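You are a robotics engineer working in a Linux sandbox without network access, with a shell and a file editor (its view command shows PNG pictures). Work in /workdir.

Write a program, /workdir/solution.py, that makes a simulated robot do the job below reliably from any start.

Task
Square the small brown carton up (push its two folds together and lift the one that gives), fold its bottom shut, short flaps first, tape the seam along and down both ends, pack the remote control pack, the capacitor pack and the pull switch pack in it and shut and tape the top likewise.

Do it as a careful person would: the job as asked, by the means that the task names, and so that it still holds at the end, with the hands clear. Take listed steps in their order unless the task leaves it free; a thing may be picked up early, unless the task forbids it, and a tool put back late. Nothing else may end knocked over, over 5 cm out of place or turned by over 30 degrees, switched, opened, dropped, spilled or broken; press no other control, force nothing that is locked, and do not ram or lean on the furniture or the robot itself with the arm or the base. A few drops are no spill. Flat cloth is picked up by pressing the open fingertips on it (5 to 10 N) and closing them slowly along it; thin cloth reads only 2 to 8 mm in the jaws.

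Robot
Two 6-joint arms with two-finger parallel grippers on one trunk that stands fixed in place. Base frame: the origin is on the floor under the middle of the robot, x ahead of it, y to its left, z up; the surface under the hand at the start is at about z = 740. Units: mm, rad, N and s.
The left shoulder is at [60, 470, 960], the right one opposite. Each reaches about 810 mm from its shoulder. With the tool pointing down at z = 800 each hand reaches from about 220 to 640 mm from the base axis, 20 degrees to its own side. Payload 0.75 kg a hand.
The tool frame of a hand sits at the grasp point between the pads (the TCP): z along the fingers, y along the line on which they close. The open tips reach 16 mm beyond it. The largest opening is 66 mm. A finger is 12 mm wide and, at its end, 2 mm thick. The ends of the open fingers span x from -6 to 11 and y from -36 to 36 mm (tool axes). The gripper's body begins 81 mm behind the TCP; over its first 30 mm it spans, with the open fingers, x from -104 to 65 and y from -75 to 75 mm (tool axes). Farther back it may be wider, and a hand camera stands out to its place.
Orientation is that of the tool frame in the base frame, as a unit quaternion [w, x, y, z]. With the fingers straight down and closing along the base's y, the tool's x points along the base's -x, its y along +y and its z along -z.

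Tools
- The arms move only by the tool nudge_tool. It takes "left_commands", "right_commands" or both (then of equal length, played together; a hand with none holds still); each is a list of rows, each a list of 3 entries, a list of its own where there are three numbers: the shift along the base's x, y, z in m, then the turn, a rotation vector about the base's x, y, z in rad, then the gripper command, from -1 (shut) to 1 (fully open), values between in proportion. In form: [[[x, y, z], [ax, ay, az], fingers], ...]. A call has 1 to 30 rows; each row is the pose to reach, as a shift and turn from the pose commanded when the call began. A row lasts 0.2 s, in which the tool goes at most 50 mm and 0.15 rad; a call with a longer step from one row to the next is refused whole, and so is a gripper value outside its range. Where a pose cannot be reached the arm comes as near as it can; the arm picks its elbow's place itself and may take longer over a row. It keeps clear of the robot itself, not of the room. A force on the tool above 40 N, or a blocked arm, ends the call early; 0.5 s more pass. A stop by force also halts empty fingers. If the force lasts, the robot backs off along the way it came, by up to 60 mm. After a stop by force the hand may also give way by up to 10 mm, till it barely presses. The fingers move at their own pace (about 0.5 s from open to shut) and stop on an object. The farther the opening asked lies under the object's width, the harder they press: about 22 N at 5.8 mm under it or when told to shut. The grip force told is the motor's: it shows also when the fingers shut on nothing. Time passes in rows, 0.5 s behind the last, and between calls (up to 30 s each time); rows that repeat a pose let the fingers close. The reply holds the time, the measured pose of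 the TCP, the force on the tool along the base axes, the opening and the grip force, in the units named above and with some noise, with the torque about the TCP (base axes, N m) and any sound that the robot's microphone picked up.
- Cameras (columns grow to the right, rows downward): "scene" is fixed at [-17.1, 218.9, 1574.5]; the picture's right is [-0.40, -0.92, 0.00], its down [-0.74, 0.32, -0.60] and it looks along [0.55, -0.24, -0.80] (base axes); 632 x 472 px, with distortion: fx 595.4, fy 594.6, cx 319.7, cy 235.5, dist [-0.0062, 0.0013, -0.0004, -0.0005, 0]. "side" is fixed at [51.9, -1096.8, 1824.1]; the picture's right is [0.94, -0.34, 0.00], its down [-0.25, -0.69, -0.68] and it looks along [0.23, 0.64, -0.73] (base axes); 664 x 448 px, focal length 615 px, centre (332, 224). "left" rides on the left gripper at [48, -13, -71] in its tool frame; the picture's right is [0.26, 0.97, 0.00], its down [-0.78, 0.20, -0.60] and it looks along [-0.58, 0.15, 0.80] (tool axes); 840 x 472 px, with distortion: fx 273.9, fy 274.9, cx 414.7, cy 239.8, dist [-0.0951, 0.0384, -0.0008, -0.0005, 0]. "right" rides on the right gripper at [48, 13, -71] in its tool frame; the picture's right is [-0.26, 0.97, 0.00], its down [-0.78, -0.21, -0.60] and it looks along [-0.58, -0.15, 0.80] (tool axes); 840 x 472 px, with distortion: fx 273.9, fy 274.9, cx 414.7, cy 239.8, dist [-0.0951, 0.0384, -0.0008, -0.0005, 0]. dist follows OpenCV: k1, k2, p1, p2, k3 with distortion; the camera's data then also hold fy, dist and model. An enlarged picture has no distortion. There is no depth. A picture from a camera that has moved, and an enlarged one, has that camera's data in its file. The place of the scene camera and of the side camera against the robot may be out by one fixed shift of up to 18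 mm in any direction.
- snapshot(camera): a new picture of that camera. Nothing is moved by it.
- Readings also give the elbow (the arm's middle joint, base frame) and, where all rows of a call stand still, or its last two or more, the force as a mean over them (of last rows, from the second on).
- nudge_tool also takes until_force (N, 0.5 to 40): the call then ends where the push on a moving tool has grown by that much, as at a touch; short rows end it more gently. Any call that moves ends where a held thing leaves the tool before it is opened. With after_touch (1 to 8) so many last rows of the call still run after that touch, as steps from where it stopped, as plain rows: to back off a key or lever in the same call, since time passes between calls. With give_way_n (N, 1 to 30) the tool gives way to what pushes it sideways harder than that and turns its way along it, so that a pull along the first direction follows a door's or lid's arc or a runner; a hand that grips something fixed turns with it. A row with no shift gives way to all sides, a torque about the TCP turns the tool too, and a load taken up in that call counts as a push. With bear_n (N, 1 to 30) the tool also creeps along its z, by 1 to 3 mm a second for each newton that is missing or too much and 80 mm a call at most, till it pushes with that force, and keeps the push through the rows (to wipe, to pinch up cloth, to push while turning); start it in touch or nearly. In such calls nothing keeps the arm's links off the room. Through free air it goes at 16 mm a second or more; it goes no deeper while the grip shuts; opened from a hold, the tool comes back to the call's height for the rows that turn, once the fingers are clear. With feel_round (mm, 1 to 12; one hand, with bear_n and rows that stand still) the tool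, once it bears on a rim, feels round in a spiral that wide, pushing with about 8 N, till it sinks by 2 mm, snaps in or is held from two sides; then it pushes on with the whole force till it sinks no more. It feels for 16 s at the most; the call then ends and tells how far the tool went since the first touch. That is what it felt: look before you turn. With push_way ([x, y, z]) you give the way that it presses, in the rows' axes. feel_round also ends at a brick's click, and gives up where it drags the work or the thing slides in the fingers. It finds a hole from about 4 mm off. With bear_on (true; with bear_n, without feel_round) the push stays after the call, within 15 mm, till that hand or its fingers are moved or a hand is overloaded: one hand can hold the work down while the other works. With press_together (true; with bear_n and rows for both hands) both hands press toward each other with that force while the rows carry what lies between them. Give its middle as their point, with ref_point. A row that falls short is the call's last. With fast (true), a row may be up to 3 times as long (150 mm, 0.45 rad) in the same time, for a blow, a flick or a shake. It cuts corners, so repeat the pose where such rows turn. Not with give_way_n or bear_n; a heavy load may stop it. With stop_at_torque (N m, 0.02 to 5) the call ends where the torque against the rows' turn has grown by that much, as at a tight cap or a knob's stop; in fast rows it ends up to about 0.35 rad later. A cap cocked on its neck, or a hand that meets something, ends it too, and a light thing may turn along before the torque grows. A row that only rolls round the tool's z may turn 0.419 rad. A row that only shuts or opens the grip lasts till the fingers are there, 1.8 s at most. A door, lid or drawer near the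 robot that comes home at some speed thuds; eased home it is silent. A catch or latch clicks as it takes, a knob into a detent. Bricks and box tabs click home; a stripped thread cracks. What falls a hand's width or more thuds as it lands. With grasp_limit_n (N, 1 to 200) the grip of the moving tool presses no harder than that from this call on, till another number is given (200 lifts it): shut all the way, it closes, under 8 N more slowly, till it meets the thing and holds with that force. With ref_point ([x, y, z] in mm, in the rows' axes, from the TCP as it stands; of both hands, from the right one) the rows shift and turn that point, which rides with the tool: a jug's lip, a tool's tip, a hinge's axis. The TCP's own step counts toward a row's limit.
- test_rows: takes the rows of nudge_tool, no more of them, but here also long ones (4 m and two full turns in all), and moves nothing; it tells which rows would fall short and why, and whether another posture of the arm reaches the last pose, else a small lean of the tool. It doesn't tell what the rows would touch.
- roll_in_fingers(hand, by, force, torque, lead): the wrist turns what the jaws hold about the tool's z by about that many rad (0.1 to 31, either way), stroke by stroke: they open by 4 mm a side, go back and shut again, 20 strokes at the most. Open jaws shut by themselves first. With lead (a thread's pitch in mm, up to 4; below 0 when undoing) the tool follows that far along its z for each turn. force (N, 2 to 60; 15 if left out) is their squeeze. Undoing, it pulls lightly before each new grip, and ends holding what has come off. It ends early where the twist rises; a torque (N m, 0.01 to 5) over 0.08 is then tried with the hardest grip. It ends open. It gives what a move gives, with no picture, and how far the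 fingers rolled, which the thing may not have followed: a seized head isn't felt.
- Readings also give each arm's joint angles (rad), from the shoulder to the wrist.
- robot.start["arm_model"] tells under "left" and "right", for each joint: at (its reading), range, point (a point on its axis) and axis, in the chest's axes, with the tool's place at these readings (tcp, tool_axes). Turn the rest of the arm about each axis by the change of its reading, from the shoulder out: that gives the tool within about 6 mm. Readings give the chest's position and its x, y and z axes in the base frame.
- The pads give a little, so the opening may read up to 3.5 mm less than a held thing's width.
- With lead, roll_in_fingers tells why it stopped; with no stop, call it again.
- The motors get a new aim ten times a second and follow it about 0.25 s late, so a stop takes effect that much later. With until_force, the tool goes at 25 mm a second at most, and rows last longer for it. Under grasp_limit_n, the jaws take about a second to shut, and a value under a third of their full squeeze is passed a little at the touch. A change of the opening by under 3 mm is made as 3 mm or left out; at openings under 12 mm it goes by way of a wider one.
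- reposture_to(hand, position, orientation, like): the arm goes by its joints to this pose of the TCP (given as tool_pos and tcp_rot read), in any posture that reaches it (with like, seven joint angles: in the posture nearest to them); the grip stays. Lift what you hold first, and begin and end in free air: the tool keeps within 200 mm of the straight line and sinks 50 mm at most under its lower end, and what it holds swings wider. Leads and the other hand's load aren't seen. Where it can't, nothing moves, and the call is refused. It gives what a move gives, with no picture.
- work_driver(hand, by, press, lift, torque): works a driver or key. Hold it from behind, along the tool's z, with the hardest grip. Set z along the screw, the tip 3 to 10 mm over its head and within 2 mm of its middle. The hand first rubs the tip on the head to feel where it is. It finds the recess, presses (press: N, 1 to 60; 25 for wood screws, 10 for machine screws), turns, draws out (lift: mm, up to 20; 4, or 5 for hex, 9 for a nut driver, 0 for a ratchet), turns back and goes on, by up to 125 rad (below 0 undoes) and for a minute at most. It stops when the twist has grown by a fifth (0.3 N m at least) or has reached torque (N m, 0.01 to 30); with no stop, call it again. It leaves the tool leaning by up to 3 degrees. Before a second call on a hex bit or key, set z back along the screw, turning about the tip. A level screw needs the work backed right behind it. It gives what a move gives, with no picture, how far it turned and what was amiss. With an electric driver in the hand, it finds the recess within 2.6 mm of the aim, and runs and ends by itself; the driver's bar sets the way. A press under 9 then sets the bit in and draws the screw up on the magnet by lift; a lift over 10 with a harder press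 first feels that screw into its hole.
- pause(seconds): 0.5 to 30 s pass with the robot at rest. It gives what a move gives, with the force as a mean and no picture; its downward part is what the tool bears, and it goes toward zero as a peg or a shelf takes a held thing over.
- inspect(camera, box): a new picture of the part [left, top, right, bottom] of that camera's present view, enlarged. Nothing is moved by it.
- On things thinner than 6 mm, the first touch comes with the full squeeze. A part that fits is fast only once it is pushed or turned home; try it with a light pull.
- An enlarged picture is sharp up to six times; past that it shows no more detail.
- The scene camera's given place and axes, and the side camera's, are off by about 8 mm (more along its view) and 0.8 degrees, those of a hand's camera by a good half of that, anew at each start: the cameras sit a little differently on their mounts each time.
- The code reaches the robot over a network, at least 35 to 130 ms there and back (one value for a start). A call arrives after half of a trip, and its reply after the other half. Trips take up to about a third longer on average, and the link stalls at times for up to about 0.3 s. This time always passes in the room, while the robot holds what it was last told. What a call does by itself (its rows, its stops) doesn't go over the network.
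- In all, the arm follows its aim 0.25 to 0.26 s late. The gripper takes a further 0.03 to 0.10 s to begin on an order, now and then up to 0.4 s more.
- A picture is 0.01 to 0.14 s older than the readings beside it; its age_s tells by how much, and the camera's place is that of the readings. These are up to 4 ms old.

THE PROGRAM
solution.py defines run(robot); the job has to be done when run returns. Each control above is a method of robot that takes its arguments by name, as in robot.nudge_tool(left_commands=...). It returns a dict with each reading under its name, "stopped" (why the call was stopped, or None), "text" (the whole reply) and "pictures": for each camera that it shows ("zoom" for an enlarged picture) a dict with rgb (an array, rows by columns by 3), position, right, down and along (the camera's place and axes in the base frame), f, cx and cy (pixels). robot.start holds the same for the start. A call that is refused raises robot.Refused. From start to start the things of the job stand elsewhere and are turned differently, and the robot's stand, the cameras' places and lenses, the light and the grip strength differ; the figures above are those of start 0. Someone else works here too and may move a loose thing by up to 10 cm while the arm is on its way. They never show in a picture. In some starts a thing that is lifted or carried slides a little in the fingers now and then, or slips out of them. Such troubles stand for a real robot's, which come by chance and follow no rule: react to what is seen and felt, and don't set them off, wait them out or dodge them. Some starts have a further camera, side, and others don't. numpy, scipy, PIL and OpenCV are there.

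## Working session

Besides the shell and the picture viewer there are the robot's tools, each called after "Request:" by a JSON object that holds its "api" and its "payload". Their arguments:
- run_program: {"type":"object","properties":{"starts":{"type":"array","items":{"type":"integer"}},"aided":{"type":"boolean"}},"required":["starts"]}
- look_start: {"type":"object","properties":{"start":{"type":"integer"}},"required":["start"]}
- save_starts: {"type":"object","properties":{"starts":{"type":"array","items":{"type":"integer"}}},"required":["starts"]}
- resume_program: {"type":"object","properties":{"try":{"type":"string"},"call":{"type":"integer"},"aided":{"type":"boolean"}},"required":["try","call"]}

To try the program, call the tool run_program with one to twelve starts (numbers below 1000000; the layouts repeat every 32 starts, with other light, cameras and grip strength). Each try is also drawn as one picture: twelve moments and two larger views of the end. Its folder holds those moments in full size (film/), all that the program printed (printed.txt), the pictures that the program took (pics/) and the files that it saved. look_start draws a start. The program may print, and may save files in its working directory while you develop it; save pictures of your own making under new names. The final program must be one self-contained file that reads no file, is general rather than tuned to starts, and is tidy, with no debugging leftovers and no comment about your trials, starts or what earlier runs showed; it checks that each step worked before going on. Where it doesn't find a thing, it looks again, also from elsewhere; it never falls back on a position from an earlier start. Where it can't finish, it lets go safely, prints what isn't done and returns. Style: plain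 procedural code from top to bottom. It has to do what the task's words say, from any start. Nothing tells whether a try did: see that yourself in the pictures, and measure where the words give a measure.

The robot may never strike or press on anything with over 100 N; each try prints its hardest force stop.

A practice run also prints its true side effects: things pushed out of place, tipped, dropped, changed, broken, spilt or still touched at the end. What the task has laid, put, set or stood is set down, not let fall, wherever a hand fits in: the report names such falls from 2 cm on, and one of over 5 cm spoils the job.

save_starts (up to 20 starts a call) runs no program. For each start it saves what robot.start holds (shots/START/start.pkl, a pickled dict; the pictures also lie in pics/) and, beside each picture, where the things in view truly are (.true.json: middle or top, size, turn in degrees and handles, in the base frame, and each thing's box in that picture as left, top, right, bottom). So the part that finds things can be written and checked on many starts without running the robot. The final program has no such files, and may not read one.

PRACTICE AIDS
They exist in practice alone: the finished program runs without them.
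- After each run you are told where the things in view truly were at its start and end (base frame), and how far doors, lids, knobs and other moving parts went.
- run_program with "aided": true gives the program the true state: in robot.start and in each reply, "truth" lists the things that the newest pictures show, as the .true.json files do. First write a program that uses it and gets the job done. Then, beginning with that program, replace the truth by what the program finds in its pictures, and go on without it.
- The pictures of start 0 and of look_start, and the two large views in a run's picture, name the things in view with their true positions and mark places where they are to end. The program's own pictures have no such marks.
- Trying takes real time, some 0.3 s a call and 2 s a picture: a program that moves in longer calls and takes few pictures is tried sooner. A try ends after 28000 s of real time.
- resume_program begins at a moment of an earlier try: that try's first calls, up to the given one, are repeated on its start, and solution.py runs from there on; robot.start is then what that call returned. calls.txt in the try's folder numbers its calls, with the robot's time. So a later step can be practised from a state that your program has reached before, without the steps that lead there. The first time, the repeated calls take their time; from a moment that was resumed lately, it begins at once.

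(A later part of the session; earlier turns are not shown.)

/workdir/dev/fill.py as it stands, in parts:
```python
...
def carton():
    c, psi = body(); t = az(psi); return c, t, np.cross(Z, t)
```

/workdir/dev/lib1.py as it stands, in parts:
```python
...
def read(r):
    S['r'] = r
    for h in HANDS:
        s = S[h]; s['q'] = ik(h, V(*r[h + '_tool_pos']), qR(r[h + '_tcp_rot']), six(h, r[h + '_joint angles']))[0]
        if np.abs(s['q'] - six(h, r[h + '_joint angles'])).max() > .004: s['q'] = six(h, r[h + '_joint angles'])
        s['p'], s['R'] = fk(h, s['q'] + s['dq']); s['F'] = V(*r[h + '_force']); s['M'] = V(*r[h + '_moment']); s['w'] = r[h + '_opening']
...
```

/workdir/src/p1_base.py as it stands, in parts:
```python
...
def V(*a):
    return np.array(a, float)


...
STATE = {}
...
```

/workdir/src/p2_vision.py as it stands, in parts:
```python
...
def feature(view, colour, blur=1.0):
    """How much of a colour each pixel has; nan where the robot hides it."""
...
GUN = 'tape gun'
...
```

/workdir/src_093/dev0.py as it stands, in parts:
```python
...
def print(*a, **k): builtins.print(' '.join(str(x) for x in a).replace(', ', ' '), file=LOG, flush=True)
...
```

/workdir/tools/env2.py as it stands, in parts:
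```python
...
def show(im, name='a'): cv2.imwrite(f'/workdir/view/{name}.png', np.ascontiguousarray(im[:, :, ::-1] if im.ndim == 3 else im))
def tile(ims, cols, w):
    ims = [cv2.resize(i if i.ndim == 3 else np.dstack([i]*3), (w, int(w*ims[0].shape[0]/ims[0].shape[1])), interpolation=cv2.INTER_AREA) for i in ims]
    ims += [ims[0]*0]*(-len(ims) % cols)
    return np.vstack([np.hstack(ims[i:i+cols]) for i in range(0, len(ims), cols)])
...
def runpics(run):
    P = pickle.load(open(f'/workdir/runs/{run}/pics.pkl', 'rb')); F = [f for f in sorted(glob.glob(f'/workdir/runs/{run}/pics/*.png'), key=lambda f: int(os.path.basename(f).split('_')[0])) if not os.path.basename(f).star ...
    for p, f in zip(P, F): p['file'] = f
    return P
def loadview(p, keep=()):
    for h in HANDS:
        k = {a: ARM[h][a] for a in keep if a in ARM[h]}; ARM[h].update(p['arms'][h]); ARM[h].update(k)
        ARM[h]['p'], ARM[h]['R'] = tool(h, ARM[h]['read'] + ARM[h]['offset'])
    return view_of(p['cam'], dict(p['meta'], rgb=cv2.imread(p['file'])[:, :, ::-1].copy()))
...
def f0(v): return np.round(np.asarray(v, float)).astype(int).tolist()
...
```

```bash
cd /workdir; cat > tools/dropsum.sh <<'E'
#!/bin/bash
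cd /workdir; for R in runs/$1_*; do echo "== $R"; sed -n '/^DROP 0/,$p' $R/log.txt | grep -vE "^    carton.*m0.[0-9]*$|^    gun 4|take_gun call|heard: thud|back_off call" | sed -E 's/^([0-9]+) ([a-z_]+) call ([0-9]+) t [0-9]+.*/\2#\1@\3/; s/^ +/ /; s/While trying to put the tape gun back/!!/; s/found tape/f/; s/stopped in row ([0-9]+) \(left hand\): /r\1 /g' | cut -c1-110 | tr '\n' ' ' | sed 's/DROP/\nDROP/g'; echo; done
E
chmod +x tools/dropsum.sh; tools/dropsum.sh 096
```

```text
== runs/096_start10

DROP 0 [366 248 1126]  f [307 129 47 3] true [303 129 789] 47 t90 fetch_gun#12@243  f [364 82 36 0] true [359 81 769] 35 t0 fetch_gun#13@258  carton [392 -42 32 89 85 89 81 90] m0.63 | off [1 0 0 0 -5 -1 -9 0] dz 0  f [318 165 36 0] true [316 164 769] 35 t0 fetch_gun#14@274  poor look [391 -39 32 88 85 89 81 90] 0.58  f [414 422 21 0] true [410 418 769] 20 t0  HOME off [4 -2 0] call 301 
DROP 1 [342 216 1160]  poor look [392 -40 33 88 85 89 81 90] 0.59  f [387 139 53 0] true [383 138 769] 52 t0 fetch_gun#17@339  f [317 221 53 0] true [315 220 769] 52 t0 fetch_gun#18@354  STOP 365 r13 the held thing left the tool; the commanded pose is now the measured  !!: an arm was stopped: r13 the held thing left the tool; the commanded pose is now the measured one  poor look [392 -41 32 88 85 89 80 89] 0.57  carton [392 -41 33 88 84 89 81 89] m0.68 | off [0 3 1 -1 -6 -1 -10 -1] dz 0  f [579 412 -44 1] true [575 408 767] -44 t176 fetch_gun#20@386  STOP 393 r7 the held thing left the tool; the commanded pose is now the measured o !!: an arm was stopped: r7 the held thing left the tool; the commanded pose is now the measured one  poor look [392 -40 32 88 85 89 75 89] 0.6  f [578 416 -42 1] true [576 413 767] -42 t176 fetch_gun#22@413  carton [392 -40 32 88 85 89 74 89] m0.65 | off [0 3 0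 -2 -5 -1 -16 -1] dz 0  f [431 431 -46 2] true [505 344 767] -47 t176 fetch_gun#23@429 !!: the fingers missed the tape gun  carton [392 -40 32 88 84 89 73 89] m0.65 | off [0 4 0 -2 -6 -1 -18 -1] dz 0  f [513 355 -49 1] true [508 352 767] -48 t176 fetch_gun#25@450  carton [392 -40 33 88 83 89 73 89] m0.60 | off [0 4 1 -2 -7 -1 -18 -1] dz 0  f [417 426 22 0] true [414 423 769] 21 t0  HOME off [8 3 1] call 473 
DROP 2 [388 270 1101]  poor look [412 -65 20 89 83 89 73 89] 0.56  carton [411 -66 20 88 81 89 73 88] m0.65 | off [1 3 1 -1 -10 -1 -17 -2] dz 0  f [470 188 78 0] true [466 186 769] 77 t0 fetch_gun#28@512  carton [414 -67 19 89 81 89 73 88] m0.64 | off [2 3 1 0 -9 -1 -17 -2] dz 0  f [409 423 22 0] true [406 420 769] 20 t0  HOME off [0 0 0] call 534 
DROP 3 [369 248 1115]  carton [419 -80 24 90 83 89 79 88] m0.64 | off [2 1 -1 1 -7 -1 -12 -2] dz 0  f [408 118 48 0] true [403 115 769] 47 t0 fetch_gun#31@568  carton [426 -88 23 89 83 89 77 88] m0.62 | off [1 3 0 0 -8 -1 -13 -2] dz 0  f [409 419 20 0] true [405 416 769] 18 t0  HOME off [-1 -4 -2] call 590 
DROP 4 [358 240 1128]  carton [428 -98 19 91 84 89 81 87] m0.63 | off [2 -2 -3 2 -6 -1 -9 -3] dz 0  f [454 149 51 0] true [450 146 769] 50 t0 fetch_gun#34@625  STOP 633 r26 the held thing left the tool; the commanded pose is now the measured  !!: an arm was stopped: r26 the held thing left the tool; the commanded pose is now the measured one  carton [428 -95 21 90 83 88 78 87] m0.65 | off [2 2 0 1 -7 -2 -12 -3] dz 0  f [402 294 173 2] true [477 275 789] -8 t90 fetch_gun#36@650 !!: the left arm cannot reach [ 453.  296. 1045.]  carton [427 -94 21 89 83 88 77 87] m0.65 | off [1 2 0 0 -8 -2 -13 -3] dz 0  f [485 276 -7 3] true [477 275 789] -8 t90 fetch_gun#38@664  carton [427 -93 21 89 83 88 77 87] m0.65 | off [1 3 0 0 -7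 -2 -13 -3] dz 0  f [485 346 1 1] true [482 344 767] 1 t176 fetch_gun#39@680  carton [427 -94 22 89 82 88 77 87] m0.65 | off [1 3 0 0 -8 -2 -13 -3] dz 0  f [272 339 8 3] true [400 342 767] 1 t176 fetch_gun#40@696  carton [427 -94 21 90 83 88 78 87] m0.65 | off [1 3 0 0 -7 -2 -13 -3] dz 0  f [403 345 1 1] true [400 342 767] 1 t176 fetch_gun#41@711  carton [427 -93 21 89 83 88 77 87] m0.65 | off [1 3 0 0 -8 -2 -13 -3] dz 0  f [417 425 23 0] true [414 421 769] 21 t0  HOME off [8 1 1] call 733 
DROP 5 [417 300 1109]  carton [427 -94 21 89 83 88 78 87] m0.65 | off [1 3 0 0 -7 -2 -13 -3] dz 0  f [293 161 110 1] true [291 160 767] 110 t175 fetch_gun#44@767  carton [427 -93 21 89 83 87 78 87] m0.65 | off [1 3 0 0 -7 -3 -13 -3] dz 0  f [412 424 22 0] true [408 420 769] 21 t0  HOME off [2 0 1] call 789 
DROP 6 [344 221 1136]  poor look [432 -93 23 93 81 87 78 84] 0.56  carton [427 -94 22 89 83 87 78 85] m0.65 | off [1 2 1 -1 -7 -3 -12 -5] dz 0  f [337 98 56 0] true [334 96 769] 55 t0 fetch_gun#47@827  carton [427 -94 21 89 83 87 78 83] m0.69 | off [1 3 0 0 -8 -3 -13 -7] dz 0  f [412 425 22 0] true [409 421 769] 20 t0  HOME off [3 1 0] call 850 END call 852 t 1505 real 1635 
== runs/096_start13

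DROP 0 [406 287 1117]  f [373 217 79 2] true [374 210 827] 79 t90 fetch_gun#12@244  f [460 241 151 0] true [461 237 769] 151 t0 fetch_gun#13@259  STOP 267 r25 the held thing left the tool; the commanded pose is now the measured  !!: an arm was stopped: r25 the held thing left the tool; the commanded pose is now the measured one  f [385 390 104 0] true [386 384 769] 103 t0 fetch_gun#15@284  STOP 292 r2 the held thing left the tool; the commanded pose is now the measured o !!: an arm was stopped: r2 the held thing left the tool; the commanded pose is now the measured one  f [308 473 33 3] true [309 468 789] 33 t90 fetch_gun#17@309  f [348 396 21 0] true [349 393 769] 21 t0 fetch_gun#18@324  STOP 334 r14 the held thing left the tool; the commanded pose is now the measured  !!: an arm was stopped: r14 the held thing left the tool; the commanded pose is now the measured one  f [540 198 -69 1] true [540 195 767] -69 t176 fetch_gun#20@351  f [427 265 7 0] true [426 260 769] 7 t0  HOME off [10 -4 2] call 373 
DROP 1 [366 235 1189]  carton [368 -116 18 89 87 90 79 90] m0.71 | off [0 2 1 0 -3 0 -11 0] dz 0  f [366 108 73 3] true [366 105 789] 73 t90 fetch_gun#23@406  carton [369 -116 18 89 87 90 79 90] m0.73 | off [1 1 0 0 -3 0 -11 0] dz 0  f [313 136 84 1] true [308 133 767] 86 t176 fetch_gun#24@422  carton [369 -116 18 89 87 90 79 89] m0.75 | off [1 1 0 0 -3 -1 -11 -1] dz 0  f [427 264 7 0] true [426 260 769] 7 t0  HOME off [10 -4 2] call 445 
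DROP 2 [415 300 1107]  carton [369 -116 19 89 86 89 78 89] m0.72 | off [1 2 1 0 -4 -1 -12 -1] dz 0  f [542 210 100 0] true [543 205 769] 100 t0 fetch_gun#27@478  STOP 486 r9 the held thing left the tool; the commanded pose is now the measured o !!: an arm was stopped: r9 the held thing left the tool; the commanded pose is now the measured one  carton [369 -116 18 89 87 89 78 89] m0.72 | off [1 2 1 -1 -3 -1 -12 -1] dz 0  f [513 236 97 0] true [513 230 769] 97 t0 fetch_gun#29@502  STOP 512 r15 the held thing left the tool; the commanded pose is now the measured  !!: an arm was stopped: r15 the held thing left the tool; the commanded pose is now the measured one  carton [369 -116 18 89 87 89 79 89] m0.74 | off [1 1 1 0 -3 -1 -12 -1] dz 0  f [573 343 29 1] true [572 337 767] 30 t176 fetch_gun#31@529  carton [369 -117 18 89 87 89 79 88] m0.74 | off [1 1 0 0 -3 -1 -11 -2] dz 0  f [431 266 7 0] true [430 262 769] 7 t0  HOME off [14 -2 2] call 552 
DROP 3 [406 287 1145]  carton [369 -117 18 89 88 89 79 88] m0.70 | off [1 1 0 0 -2 -1 -11 -2] dz 0  f [507 195 61 0] true [506 189 769] 60 t0 fetch_gun#34@585  STOP 595 r9 the held thing left the tool; the commanded pose is now the measured o !!: an arm was stopped: r9 the held thing left the tool; the commanded pose is now the measured one  carton [369 -116 18 89 87 89 79 88] m0.73 | off [1 2 1 0 -3 -1 -12 -2] dz 0  f [580 302 11 1] true [580 295 767] 11 t175 fetch_gun#36@612  carton [369 -116 18 89 88 89 79 88] m0.75 | off [1 1 0 0 -3 -2 -11 -2] dz 0  f [429 265 7 0] true [427 261 769] 7 t0  HOME off [11 -3 2] call 635 
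DROP 4 [341 223 1140]  carton [369 -116 18 89 88 88 79 88] m0.68 | off [1 1 0 0 -3 -2 -12 -3] dz 0  f [486 201 114 0] true [487 197 769] 112 t0 fetch_gun#39@668  STOP 678 r20 the held thing left the tool; the commanded pose is now the measured  !!: an arm was stopped: r20 the held thing left the tool; the commanded pose is now the measured one  carton [369 -116 18 89 87 88 78 87] m0.72 | off [1 2 1 0 -3 -2 -12 -3] dz 0  f [672 315 26 1] true [671 308 767] 26 t176 fetch_gun#41@695  carton [369 -116 18 89 88 88 79 87] m0.72 | off [1 2 0 0 -3 -2 -12 -3] dz 0  f [430 266 8 0] true [429 262 769] 7 t0  HOME off [13 -2 2] call 719 
DROP 5 [399 274 1148]  carton [369 -116 18 89 88 88 79 87] m0.70 | off [1 1 0 0 -3 -2 -11 -3] dz 0  f [497 157 93 0] true [498 152 769] 92 t0 fetch_gun#44@752  carton [369 -116 18 89 88 88 79 87] m0.73 | off [1 1 0 0 -3 -2 -11 -3] dz 0  f [424 263 5 0] true [423 259 769] 4 t0  HOME off [7 -5 -1] call 774 
DROP 6 [383 265 1129]  carton [369 -115 18 89 87 88 78 86] m0.66 | off [1 2 1 0 -3 -2 -12 -4] dz 0  f [416 153 80 0] true [416 150 769] 79 t0 fetch_gun#47@807  carton [369 -117 18 89 88 87 79 80] m0.74 | off [1 1 0 0 -3 -3 -11 -10] dz 0  f [424 263 5 0] true [423 259 769] 4 t0  HOME off [7 -5 -1] call 829 END call 831 t 1542 real 1749 
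== runs/096_start2

DROP 0 [399 275 1161]  f [316 252 122 2] true [351 189 827] 115 t90 fetch_gun#13@261 !!: the left arm cannot reach [ 356.  185. 1024.]  f [325 236 115 4] true [351 189 827] 115 t90 fetch_gun#15@275  f [319 250 118 2] true [351 189 827] 115 t90 fetch_gun#16@291 !!: the left arm cannot reach [ 349.  183. 1036.]  f [326 236 116 4] true [351 189 827] 115 t90 fetch_gun#18@305  f [319 250 118 2] true [351 189 827] 115 t90 fetch_gun#19@320 !!: the left arm cannot reach [ 349.  183. 1036.]  f [326 236 116 4] true [351 189 827] 115 t90 fetch_gun#21@334  f [318 250 118 2] true [351 189 827] 115 t90 fetch_gun#22@349 !!: the left arm cannot reach [ 348.  182. 1036.]  f [325 235 116 4] true [351 189 827] 115 t90 fetch_gun#24@363  f [319 251 118 2] true [351 189 827] 115 t90 fetch_gun#25@379 !!: the left arm cannot reach [ 349.  182. 1036.]  f [317 255 119 2] true [351 189 827] 115 t90 Stopped: could not put the tape gun back. Not done: drops. END call 401 t 713 real 763 
== runs/096_start21

DROP 0 [410 300 1096]  f [529 295 147 0] true [526 294 769] 146 t0 fetch_gun#12@246  f [474 362 16 0] true [470 360 769] 16 t0  HOME off [-4 -7 1] call 269 
DROP 1 [341 224 1130]  f [312 217 -5 2] true [294 189 799] 40 t156 fetch_gun#15@302 !!: the fingers missed the tape gun  f [238 176 -157 1] true [294 189 799] 40 t156 fetch_gun#17@334  STOP 338 r1 the force on the tool passed its limit at 40 N (the readings are from  !!: an arm was stopped: r1 the force on the tool passed its limit at 40 N (the readings are from after the sto  poor look [339 -2 25 92 80 89 84 90] 0.31  f [241 179 -154 1] true [294 195 798] 42 t156 fetch_gun#19@369  STOP 374 r2 the force on the tool passed its limit at 48 N (the readings are from  !!: an arm was stopped: r2 the force on the tool passed its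 limit at 48 N (the readings are from after the sto  f [243 183 -151 1] true [292 201 798] 45 t157 fetch_gun#21@401  STOP 404 r6 the force on the tool passed its limit at 40 N (the readings are from  !!: an arm was stopped: r6 the force on the tool passed its limit at 40 N (the readings are from after the sto  f [247 173 -153 1] true [299 190 798] 42 t157 fetch_gun#23@431  STOP 436 r2 the force on the tool passed its limit at 49 N (the readings are from  !!: an arm was stopped: r2 the force on the tool passed its limit at 49 N (the readings are from after the sto  f [227 128 -132 2] true [297 196 797] 45 t157 fetch_gun#25@455 !!: the fingers missed the tape gun  f [302 194 43 1] true [297 196 797] 45 t157 fetch_gun#27@477  STOP 485 r10 the held thing left the tool; the commanded pose is now the measured  !!: an arm was stopped: r10 the held thing left the tool; the commanded pose is now the measured one  f [286 205 43 1] true [283 205 767] 43 t174 fetch_gun#29@503  f [324 275 44 1] true [318 275 767] 45 t174 fetch_gun#30@518  STOP 526 r19 the held thing left the tool; the commanded pose is now the measured  !!: an arm was stopped: r19 the held thing left the tool; the commanded pose is now the measured one  f [321 354 36 1] true [316 352 767] 37 t174 Stopped: could not put the tape gun back. Not done: drops. END call 551 t 1031 real 1189 
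```

```bash
cd /workdir; awk '($1>=260 && $1<=268) || ($1>=286 && $1<=293) || ($1>=326 && $1<=335) || ($1>=353 && $1<=366)|| ($1>=480 && $1<=487) || ($1>=504 && $1<=513)|| ($1>=587 && $1<=596)|| ($1>=670 && $1<=679) || ($1>=754 && $1<=768)' runs/096_start13/trace.txt | sed -E 's/ c\[[^]]*\] z[0-9]+//' | cut -c1-120; grep -n "def fetch_gun" solution.py
```

```text
260 513 fetch_gun+32 l[312 335 1104] F[3 -1 2] w43 GUN[461 237 769] y151 t0
261 515 fetch_gun+32 l[526 223 1002] F[-9 5 -4] w43 GUN[461 237 769] y151 t0
262 517 fetch_gun+33 l[556 207 824] F[-9 5 1] w43 GUN[461 237 769] y151 t0
263 518 fetch_gun+34 l[556 206 821] F[-1 0 0] w43 GUN[461 237 769] y151 t0
264 519 fetch_gun+35 l[554 206 761] F[2 0 2] w43 GUN[461 237 769] y151 t0
265 520 fetch_gun+36 l[555 206 761] F[-9 6 2] w43 GUN[461 237 769] y151 t0
266 522 fetch_gun+37 l[557 207 760] F[0 -1 2] w22 GUN[461 236 769] y150 t0
267 528 fetch_gun+42 l[394 297 986] F[-1 -1 0] w0 GUN[384 383 770] y101 t1
268 529 fetch_gun+42 l[394 297 986] F[4 -2 0] w0 GUN[386 384 769] y103 t0
286 555 fetch_gun+32 l[426 296 1002] F[-5 3 -3] w43 GUN[386 384 769] y103 t0
287 556 fetch_gun+33 l[425 297 823] F[1 0 2] w43 GUN[386 384 769] y103 t0
288 557 fetch_gun+34 l[425 296 821] F[-4 2 1] w43 GUN[386 384 769] y103 t0
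289 559 fetch_gun+35 l[426 296 762] F[1 0 2] w43 GUN[386 384 769] y103 t0
290 561 fetch_gun+37 l[424 297 760] F[1 -1 4] w22 GUN[385 384 769] y103 t0
291 567 fetch_gun+42 l[380 475 986] F[6 -2 -2] w21 GUN[359 504 889] y90 t79
292 568 fetch_gun+44 l[381 476 1012] F[1 -1 -1] w0 GUN[309 469 790] y33 t90
293 569 fetch_gun+44 l[381 476 1012] F[1 0 -2] w0 GUN[309 468 789] y33 t90
326 618 fetch_gun+32 l[260 344 1003] F[3 -1 2] w42 GUN[349 393 769] y21 t0
327 620 fetch_gun+33 l[259 344 822] F[1 -1 2] w42 GUN[349 393 769] y21 t0
328 621 fetch_gun+34 l[259 345 820] F[0 -1 2] w42 GUN[349 393 769] y21 t0
329 623 fetch_gun+35 l[260 346 761] F[1 -2 3] w42 GUN[349 393 769] y21 t0
330 625 fetch_gun+37 l[260 346 760] F[0 -1 3] w22 GUN[349 393 769] y20 t0
331 631 fetch_gun+42 l[434 412 984] F[-5 1 -4] w22 GUN[471 438 887] y15 t75
332 632 fetch_gun+44 l[435 412 1044] F[0 0 -8] w22 GUN[438 425 940] y-147 t98
333 635 fetch_gun+45 l[561 260 1043] F[-5 4 -5] w22 GUN[586 271 943] y-57 t89
334 639 fetch_gun+48 l[461 253 965] F[1 0 0] w0 GUN[541 195 767] y-69 t175
335 640 fetch_gun+48 l[461 253 965] F[0 0 -1] w0 GUN[540 195 767] y-69 t176
353 664 fetch_gun+32 l[519 297 1002] F[-6 2 -1] w43 GUN[540 195 767] y-69 t176
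354 666 fetch_gun+33 l[520 296 823] F[1 -1 1] w43 GUN[540 195 767] y-69 t176
355 667 fetch_gun+34 l[519 296 821] F[0 0 2] w43 GUN[540 195 767] y-69 t176
356 668 fetch_gun+35 l[519 296 761] F[0 0 2] w43 GUN[540 195 767] y-69 t176
357 671 fetch_gun+37 l[518 297 759] F[-2 1 1] w22 GUN[540 195 767] y-68 t176
358 676 fetch_gun+42 l[567 136 986] F[-9 6 -5] w22 GUN[569 71 886] y-69 t115
359 678 fetch_gun+44 l[545 149 1039] F[2 -1 -7] w22 GUN[546 88 937] y-69 t112
360 683 fetch_gun+45 l[562 260 1045] F[8 -5 -3] w22 GUN[609 273 944] y4 t61
361 689 fetch_gun+48 l[346 241 846] F[2 -1 1] w22 GUN[447 262 801] y4 t13
362 692 fetch_gun+48 l[324 236 785] F[-10 8 28] w22 GUN[428 261 773] y6 t6
363 694 fetch_gun+50 l[322 237 775] F[0 1 2] w43 GUN[426 260 769] y7 t0
364 695 fetch_gun+51 l[320 240 924] F[0 0 -3] w43 GUN[426 260 769] y7 t0
480 895 fetch_gun+32 l[531 156 1000] F[-9 6 -4] w43 GUN[543 205 769] y100 t0
481 897 fetch_gun+33 l[574 130 823] F[-10 6 0] w43 GUN[543 205 769] y100 t0
482 898 fetch_gun+34 l[574 129 819] F[6 -3 -1] w43 GUN[543 205 769] y100 t0
483 900 fetch_gun+35 l[576 114 763] F[-10 6 2] w43 GUN[543 205 769] y100 t0
484 901 fetch_gun+36 l[577 115 762] F[-8 4 2] w43 GUN[543 205 769] y100 t0
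485 903 fetch_gun+37 l[577 115 761] F[-5 4 2] w22 GUN[543 205 769] y99 t0
486 906 fetch_gun+42 l[526 162 828] F[-1 1 0] w0 GUN[513 230 769] y97 t0
487 907 fetch_gun+42 l[526 163 828] F[-1 1 -1] w0 GUN[513 230 769] y97 t0
504 934 fetch_gun+32 l[494 169 1004] F[-9 6 -3] w43 GUN[513 230 769] y97 t0
505 936 fetch_gun+33 l[544 136 826] F[-6 4 0] w43 GUN[513 230 769] y97 t0
506 937 fetch_gun+34 l[541 142 814] F[4 -4 -4] w43 GUN[513 230 769] y97 t0
507 939 fetch_gun+35 l[542 141 763] F[0 -2 2] w43 GUN[513 230 769] y97 t0
508 939 fetch_gun+36 l[542 140 761] F[-10 7 2] w43 GUN[513 230 769] y97 t0
509 942 fetch_gun+37 l[542 140 761] F[-7 5 1] w22 GUN[513 230 769] y96 t0
510 947 fetch_gun+42 l[519 324 979] F[11 -6 -1] w21 GUN[497 360 885] y91 t73
511 949 fetch_gun+44 l[512 327 1039] F[-1 0 -8] w21 GUN[492 358 944] y89 t76
512 953 fetch_gun+45 l[566 275 1041] F[1 -1 1] w0 GUN[572 337 767] y30 t176
513 953 fetch_gun+45 l[566 276 1042] F[1 0 -2] w0 GUN[572 337 767] y30 t176
587 1086 fetch_gun+32 l[452 117 1002] F[-6 5 -2] w43 GUN[506 189 769] y60 t0
588 1088 fetch_gun+33 l[475 97 824] F[-2 1 2] w43 GUN[506 189 769] y60 t0
589 1089 fetch_gun+34 l[471 99 819] F[2 -2 1] w43 GUN[506 189 769] y60 t0
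590 1091 fetch_gun+35 l[471 99 760] F[0 -1 1] w43 GUN[506 189 769] y60 t0
591 1091 fetch_gun+36 l[471 100 759] F[-6 4 1] w43 GUN[506 189 769] y60 t0
592 1094 fetch_gun+37 l[473 99 761] F[0 -1 3] w22 GUN[506 189 769] y60 t0
593 1099 fetch_gun+42 l[563 264 984] F[11 -6 -1] w21 GUN[570 300 886] y50 t76
594 1101 fetch_gun+44 l[542 278 1040] F[2 -2 -6] w21 GUN[548 314 942] y52 t77
595 1104 fetch_gun+45 l[567 267 1047] F[0 0 1] w0 GUN[582 290 767] y12 t176
596 1104 fetch_gun+45 l[567 267 1047] F[3 -2 -1] w0 GUN[582 292 767] y12 t175
670 1238 fetch_gun+32 l[487 161 1002] F[-8 6 -4] w43 GUN[487 197 769] y112 t0
671 1240 fetch_gun+33 l[534 127 825] F[-9 8 1] w43 GUN[487 197 769] y112 t0
672 1241 fetch_gun+34 l[535 129 821] F[2 -2 2] w43 GUN[487 197 769] y112 t0
673 1243 fetch_gun+35 l[534 131 760] F[-1 1 2] w43 GUN[487 197 769] y112 t0
674 1243 fetch_gun+36 l[536 131 760] F[-8 7 1] w43 GUN[487 197 769] y112 t0
675 1246 fetch_gun+37 l[537 130 761] F[5 -4 4] w22 GUN[487 195 769] y113 t0
676 1251 fetch_gun+42 l[467 290 967] F[9 -6 -2] w21 GUN[436 315 885] y104 t74
677 1253 fetch_gun+44 l[467 290 1031] F[-8 6 -8] w21 GUN[438 313 948] y101 t76
678 1258 fetch_gun+45 l[568 262 1032] F[2 -1 1] w0 GUN[671 308 767] y26 t175
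679 1258 fetch_gun+45 l[568 262 1033] F[1 -1 -1] w0 GUN[671 308 767] y26 t176
754 1394 fetch_gun+32 l[487 98 1000] F[-9 7 -4] w43 GUN[498 152 769] y92 t0
755 1396 fetch_gun+33 l[518 73 823] F[-8 6 1] w43 GUN[498 152 769] y92 t0
756 1397 fetch_gun+34 l[520 72 821] F[-4 4 1] w43 GUN[498 152 769] y92 t0
757 1398 fetch_gun+35 l[518 58 762] F[-8 7 2] w43 GUN[498 152 769] y92 t0
758 1401 fetch_gun+37 l[520 55 762] F[0 1 3] w22 GUN[497 152 769] y92 t0
759 1406 fetch_gun+42 l[501 249 977] F[4 -3 -4] w22 GUN[479 304 883] y94 t64
760 1408 fetch_gun+44 l[482 263 1041] F[2 0 -7] w22 GUN[464 282 931] y88 t87
761 1412 fetch_gun+45 l[561 259 1036] F[8 -6 -3] w22 GUN[609 272 935] y3 t75
762 1418 fetch_gun+48 l[345 241 836] F[0 -1 1] w22 GUN[449 262 810] y4 t18
763 1420 fetch_gun+48 l[320 239 765] F[-3 3 2] w22 GUN[423 261 770] y4 t2
764 1422 fetch_gun+50 l[320 238 764] F[-3 4 1] w43 GUN[423 259 769] y4 t0
765 1424 fetch_gun+51 l[318 240 914] F[1 0 -2] w43 GUN[423 259 769] y4 t0
1467:def fetch_gun(carton, attempt):
```

```bash
cd /workdir; cat > tools/gundata.py <<'E'
exec(open('/workdir/tools/env2.py').read())
def true_rest(g):
    t, z, hz = g['tilt'], g['centre'][2], g['handles'][0][2]
    if t < 8: return 0
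    if t > 170: return 1
    if abs(t - 90) < 6: return 2 if z > 815 else 3 if abs(z - 789) < 2.5 else 4
    return -1
def gun_searches(run):
    """groups of pictures taken in search of a stray gun"""
    out = []
    for p in runpics(run):
        if p['tag'] or not p['state'].get('gun_astray') or 'gun' in p['state']: continue
        if p['step'] not in ('back_off', 'fetch_gun'): continue
        g = p['state']['things'][GUN]
        if abs(p['meta']['position'][2] - 1070) < 22: continue
        if out and p['n'] - out[-1][-1]['n'] <= 4 and np.all(out[-1][-1]['state']['things'][GUN] == g): out[-1].append(p)
        else: out.append([p])
    return [g for g in out if len(g) > 1]
RUNS = ['096_start10', '096_start13', '096_start2', '096_start21', '095_start98', '095_start110', '092_start53', '092_start38', '091_start74']
E
cat > /tmp/t2.py <<'E'
exec(open('/workdir/tools/gundata.py').read())
ims = []
for run, n in (('096_start2', 0), ('096_start21', 2), ('096_start10', 7), ('096_start10', 17)):
    G = gun_searches(run); g = G[n]; t = g[-1]['T']['red tape gun']; print(run, len(G), [p['n'] for p in g], f0(t['centre']), round(t['yaw']), true_rest(t))
    for p in g[:2]:
        STATE.update(p['state']); v = loadview(p); f = feature(v, V(1, -1.5, .5)); f = f - np.nanmedian(f)
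        ims += [v['rgb'], np.clip(np.nan_to_num(f) * 200 + 40, 0, 255).astype(np.uint8)]
show(tile(ims, 4, 480))
E
python3 /tmp/t2.py
```

```text
096_start2 10 [257, 259, 261] [351, 189, 827] 115 2
096_start21 12 [300, 302] [294, 189, 799] 40 -1
096_start10 26 [411, 413] [576, 413, 767] -42 1
096_start10 26 [662, 664] [477, 275, 789] -8 3
```

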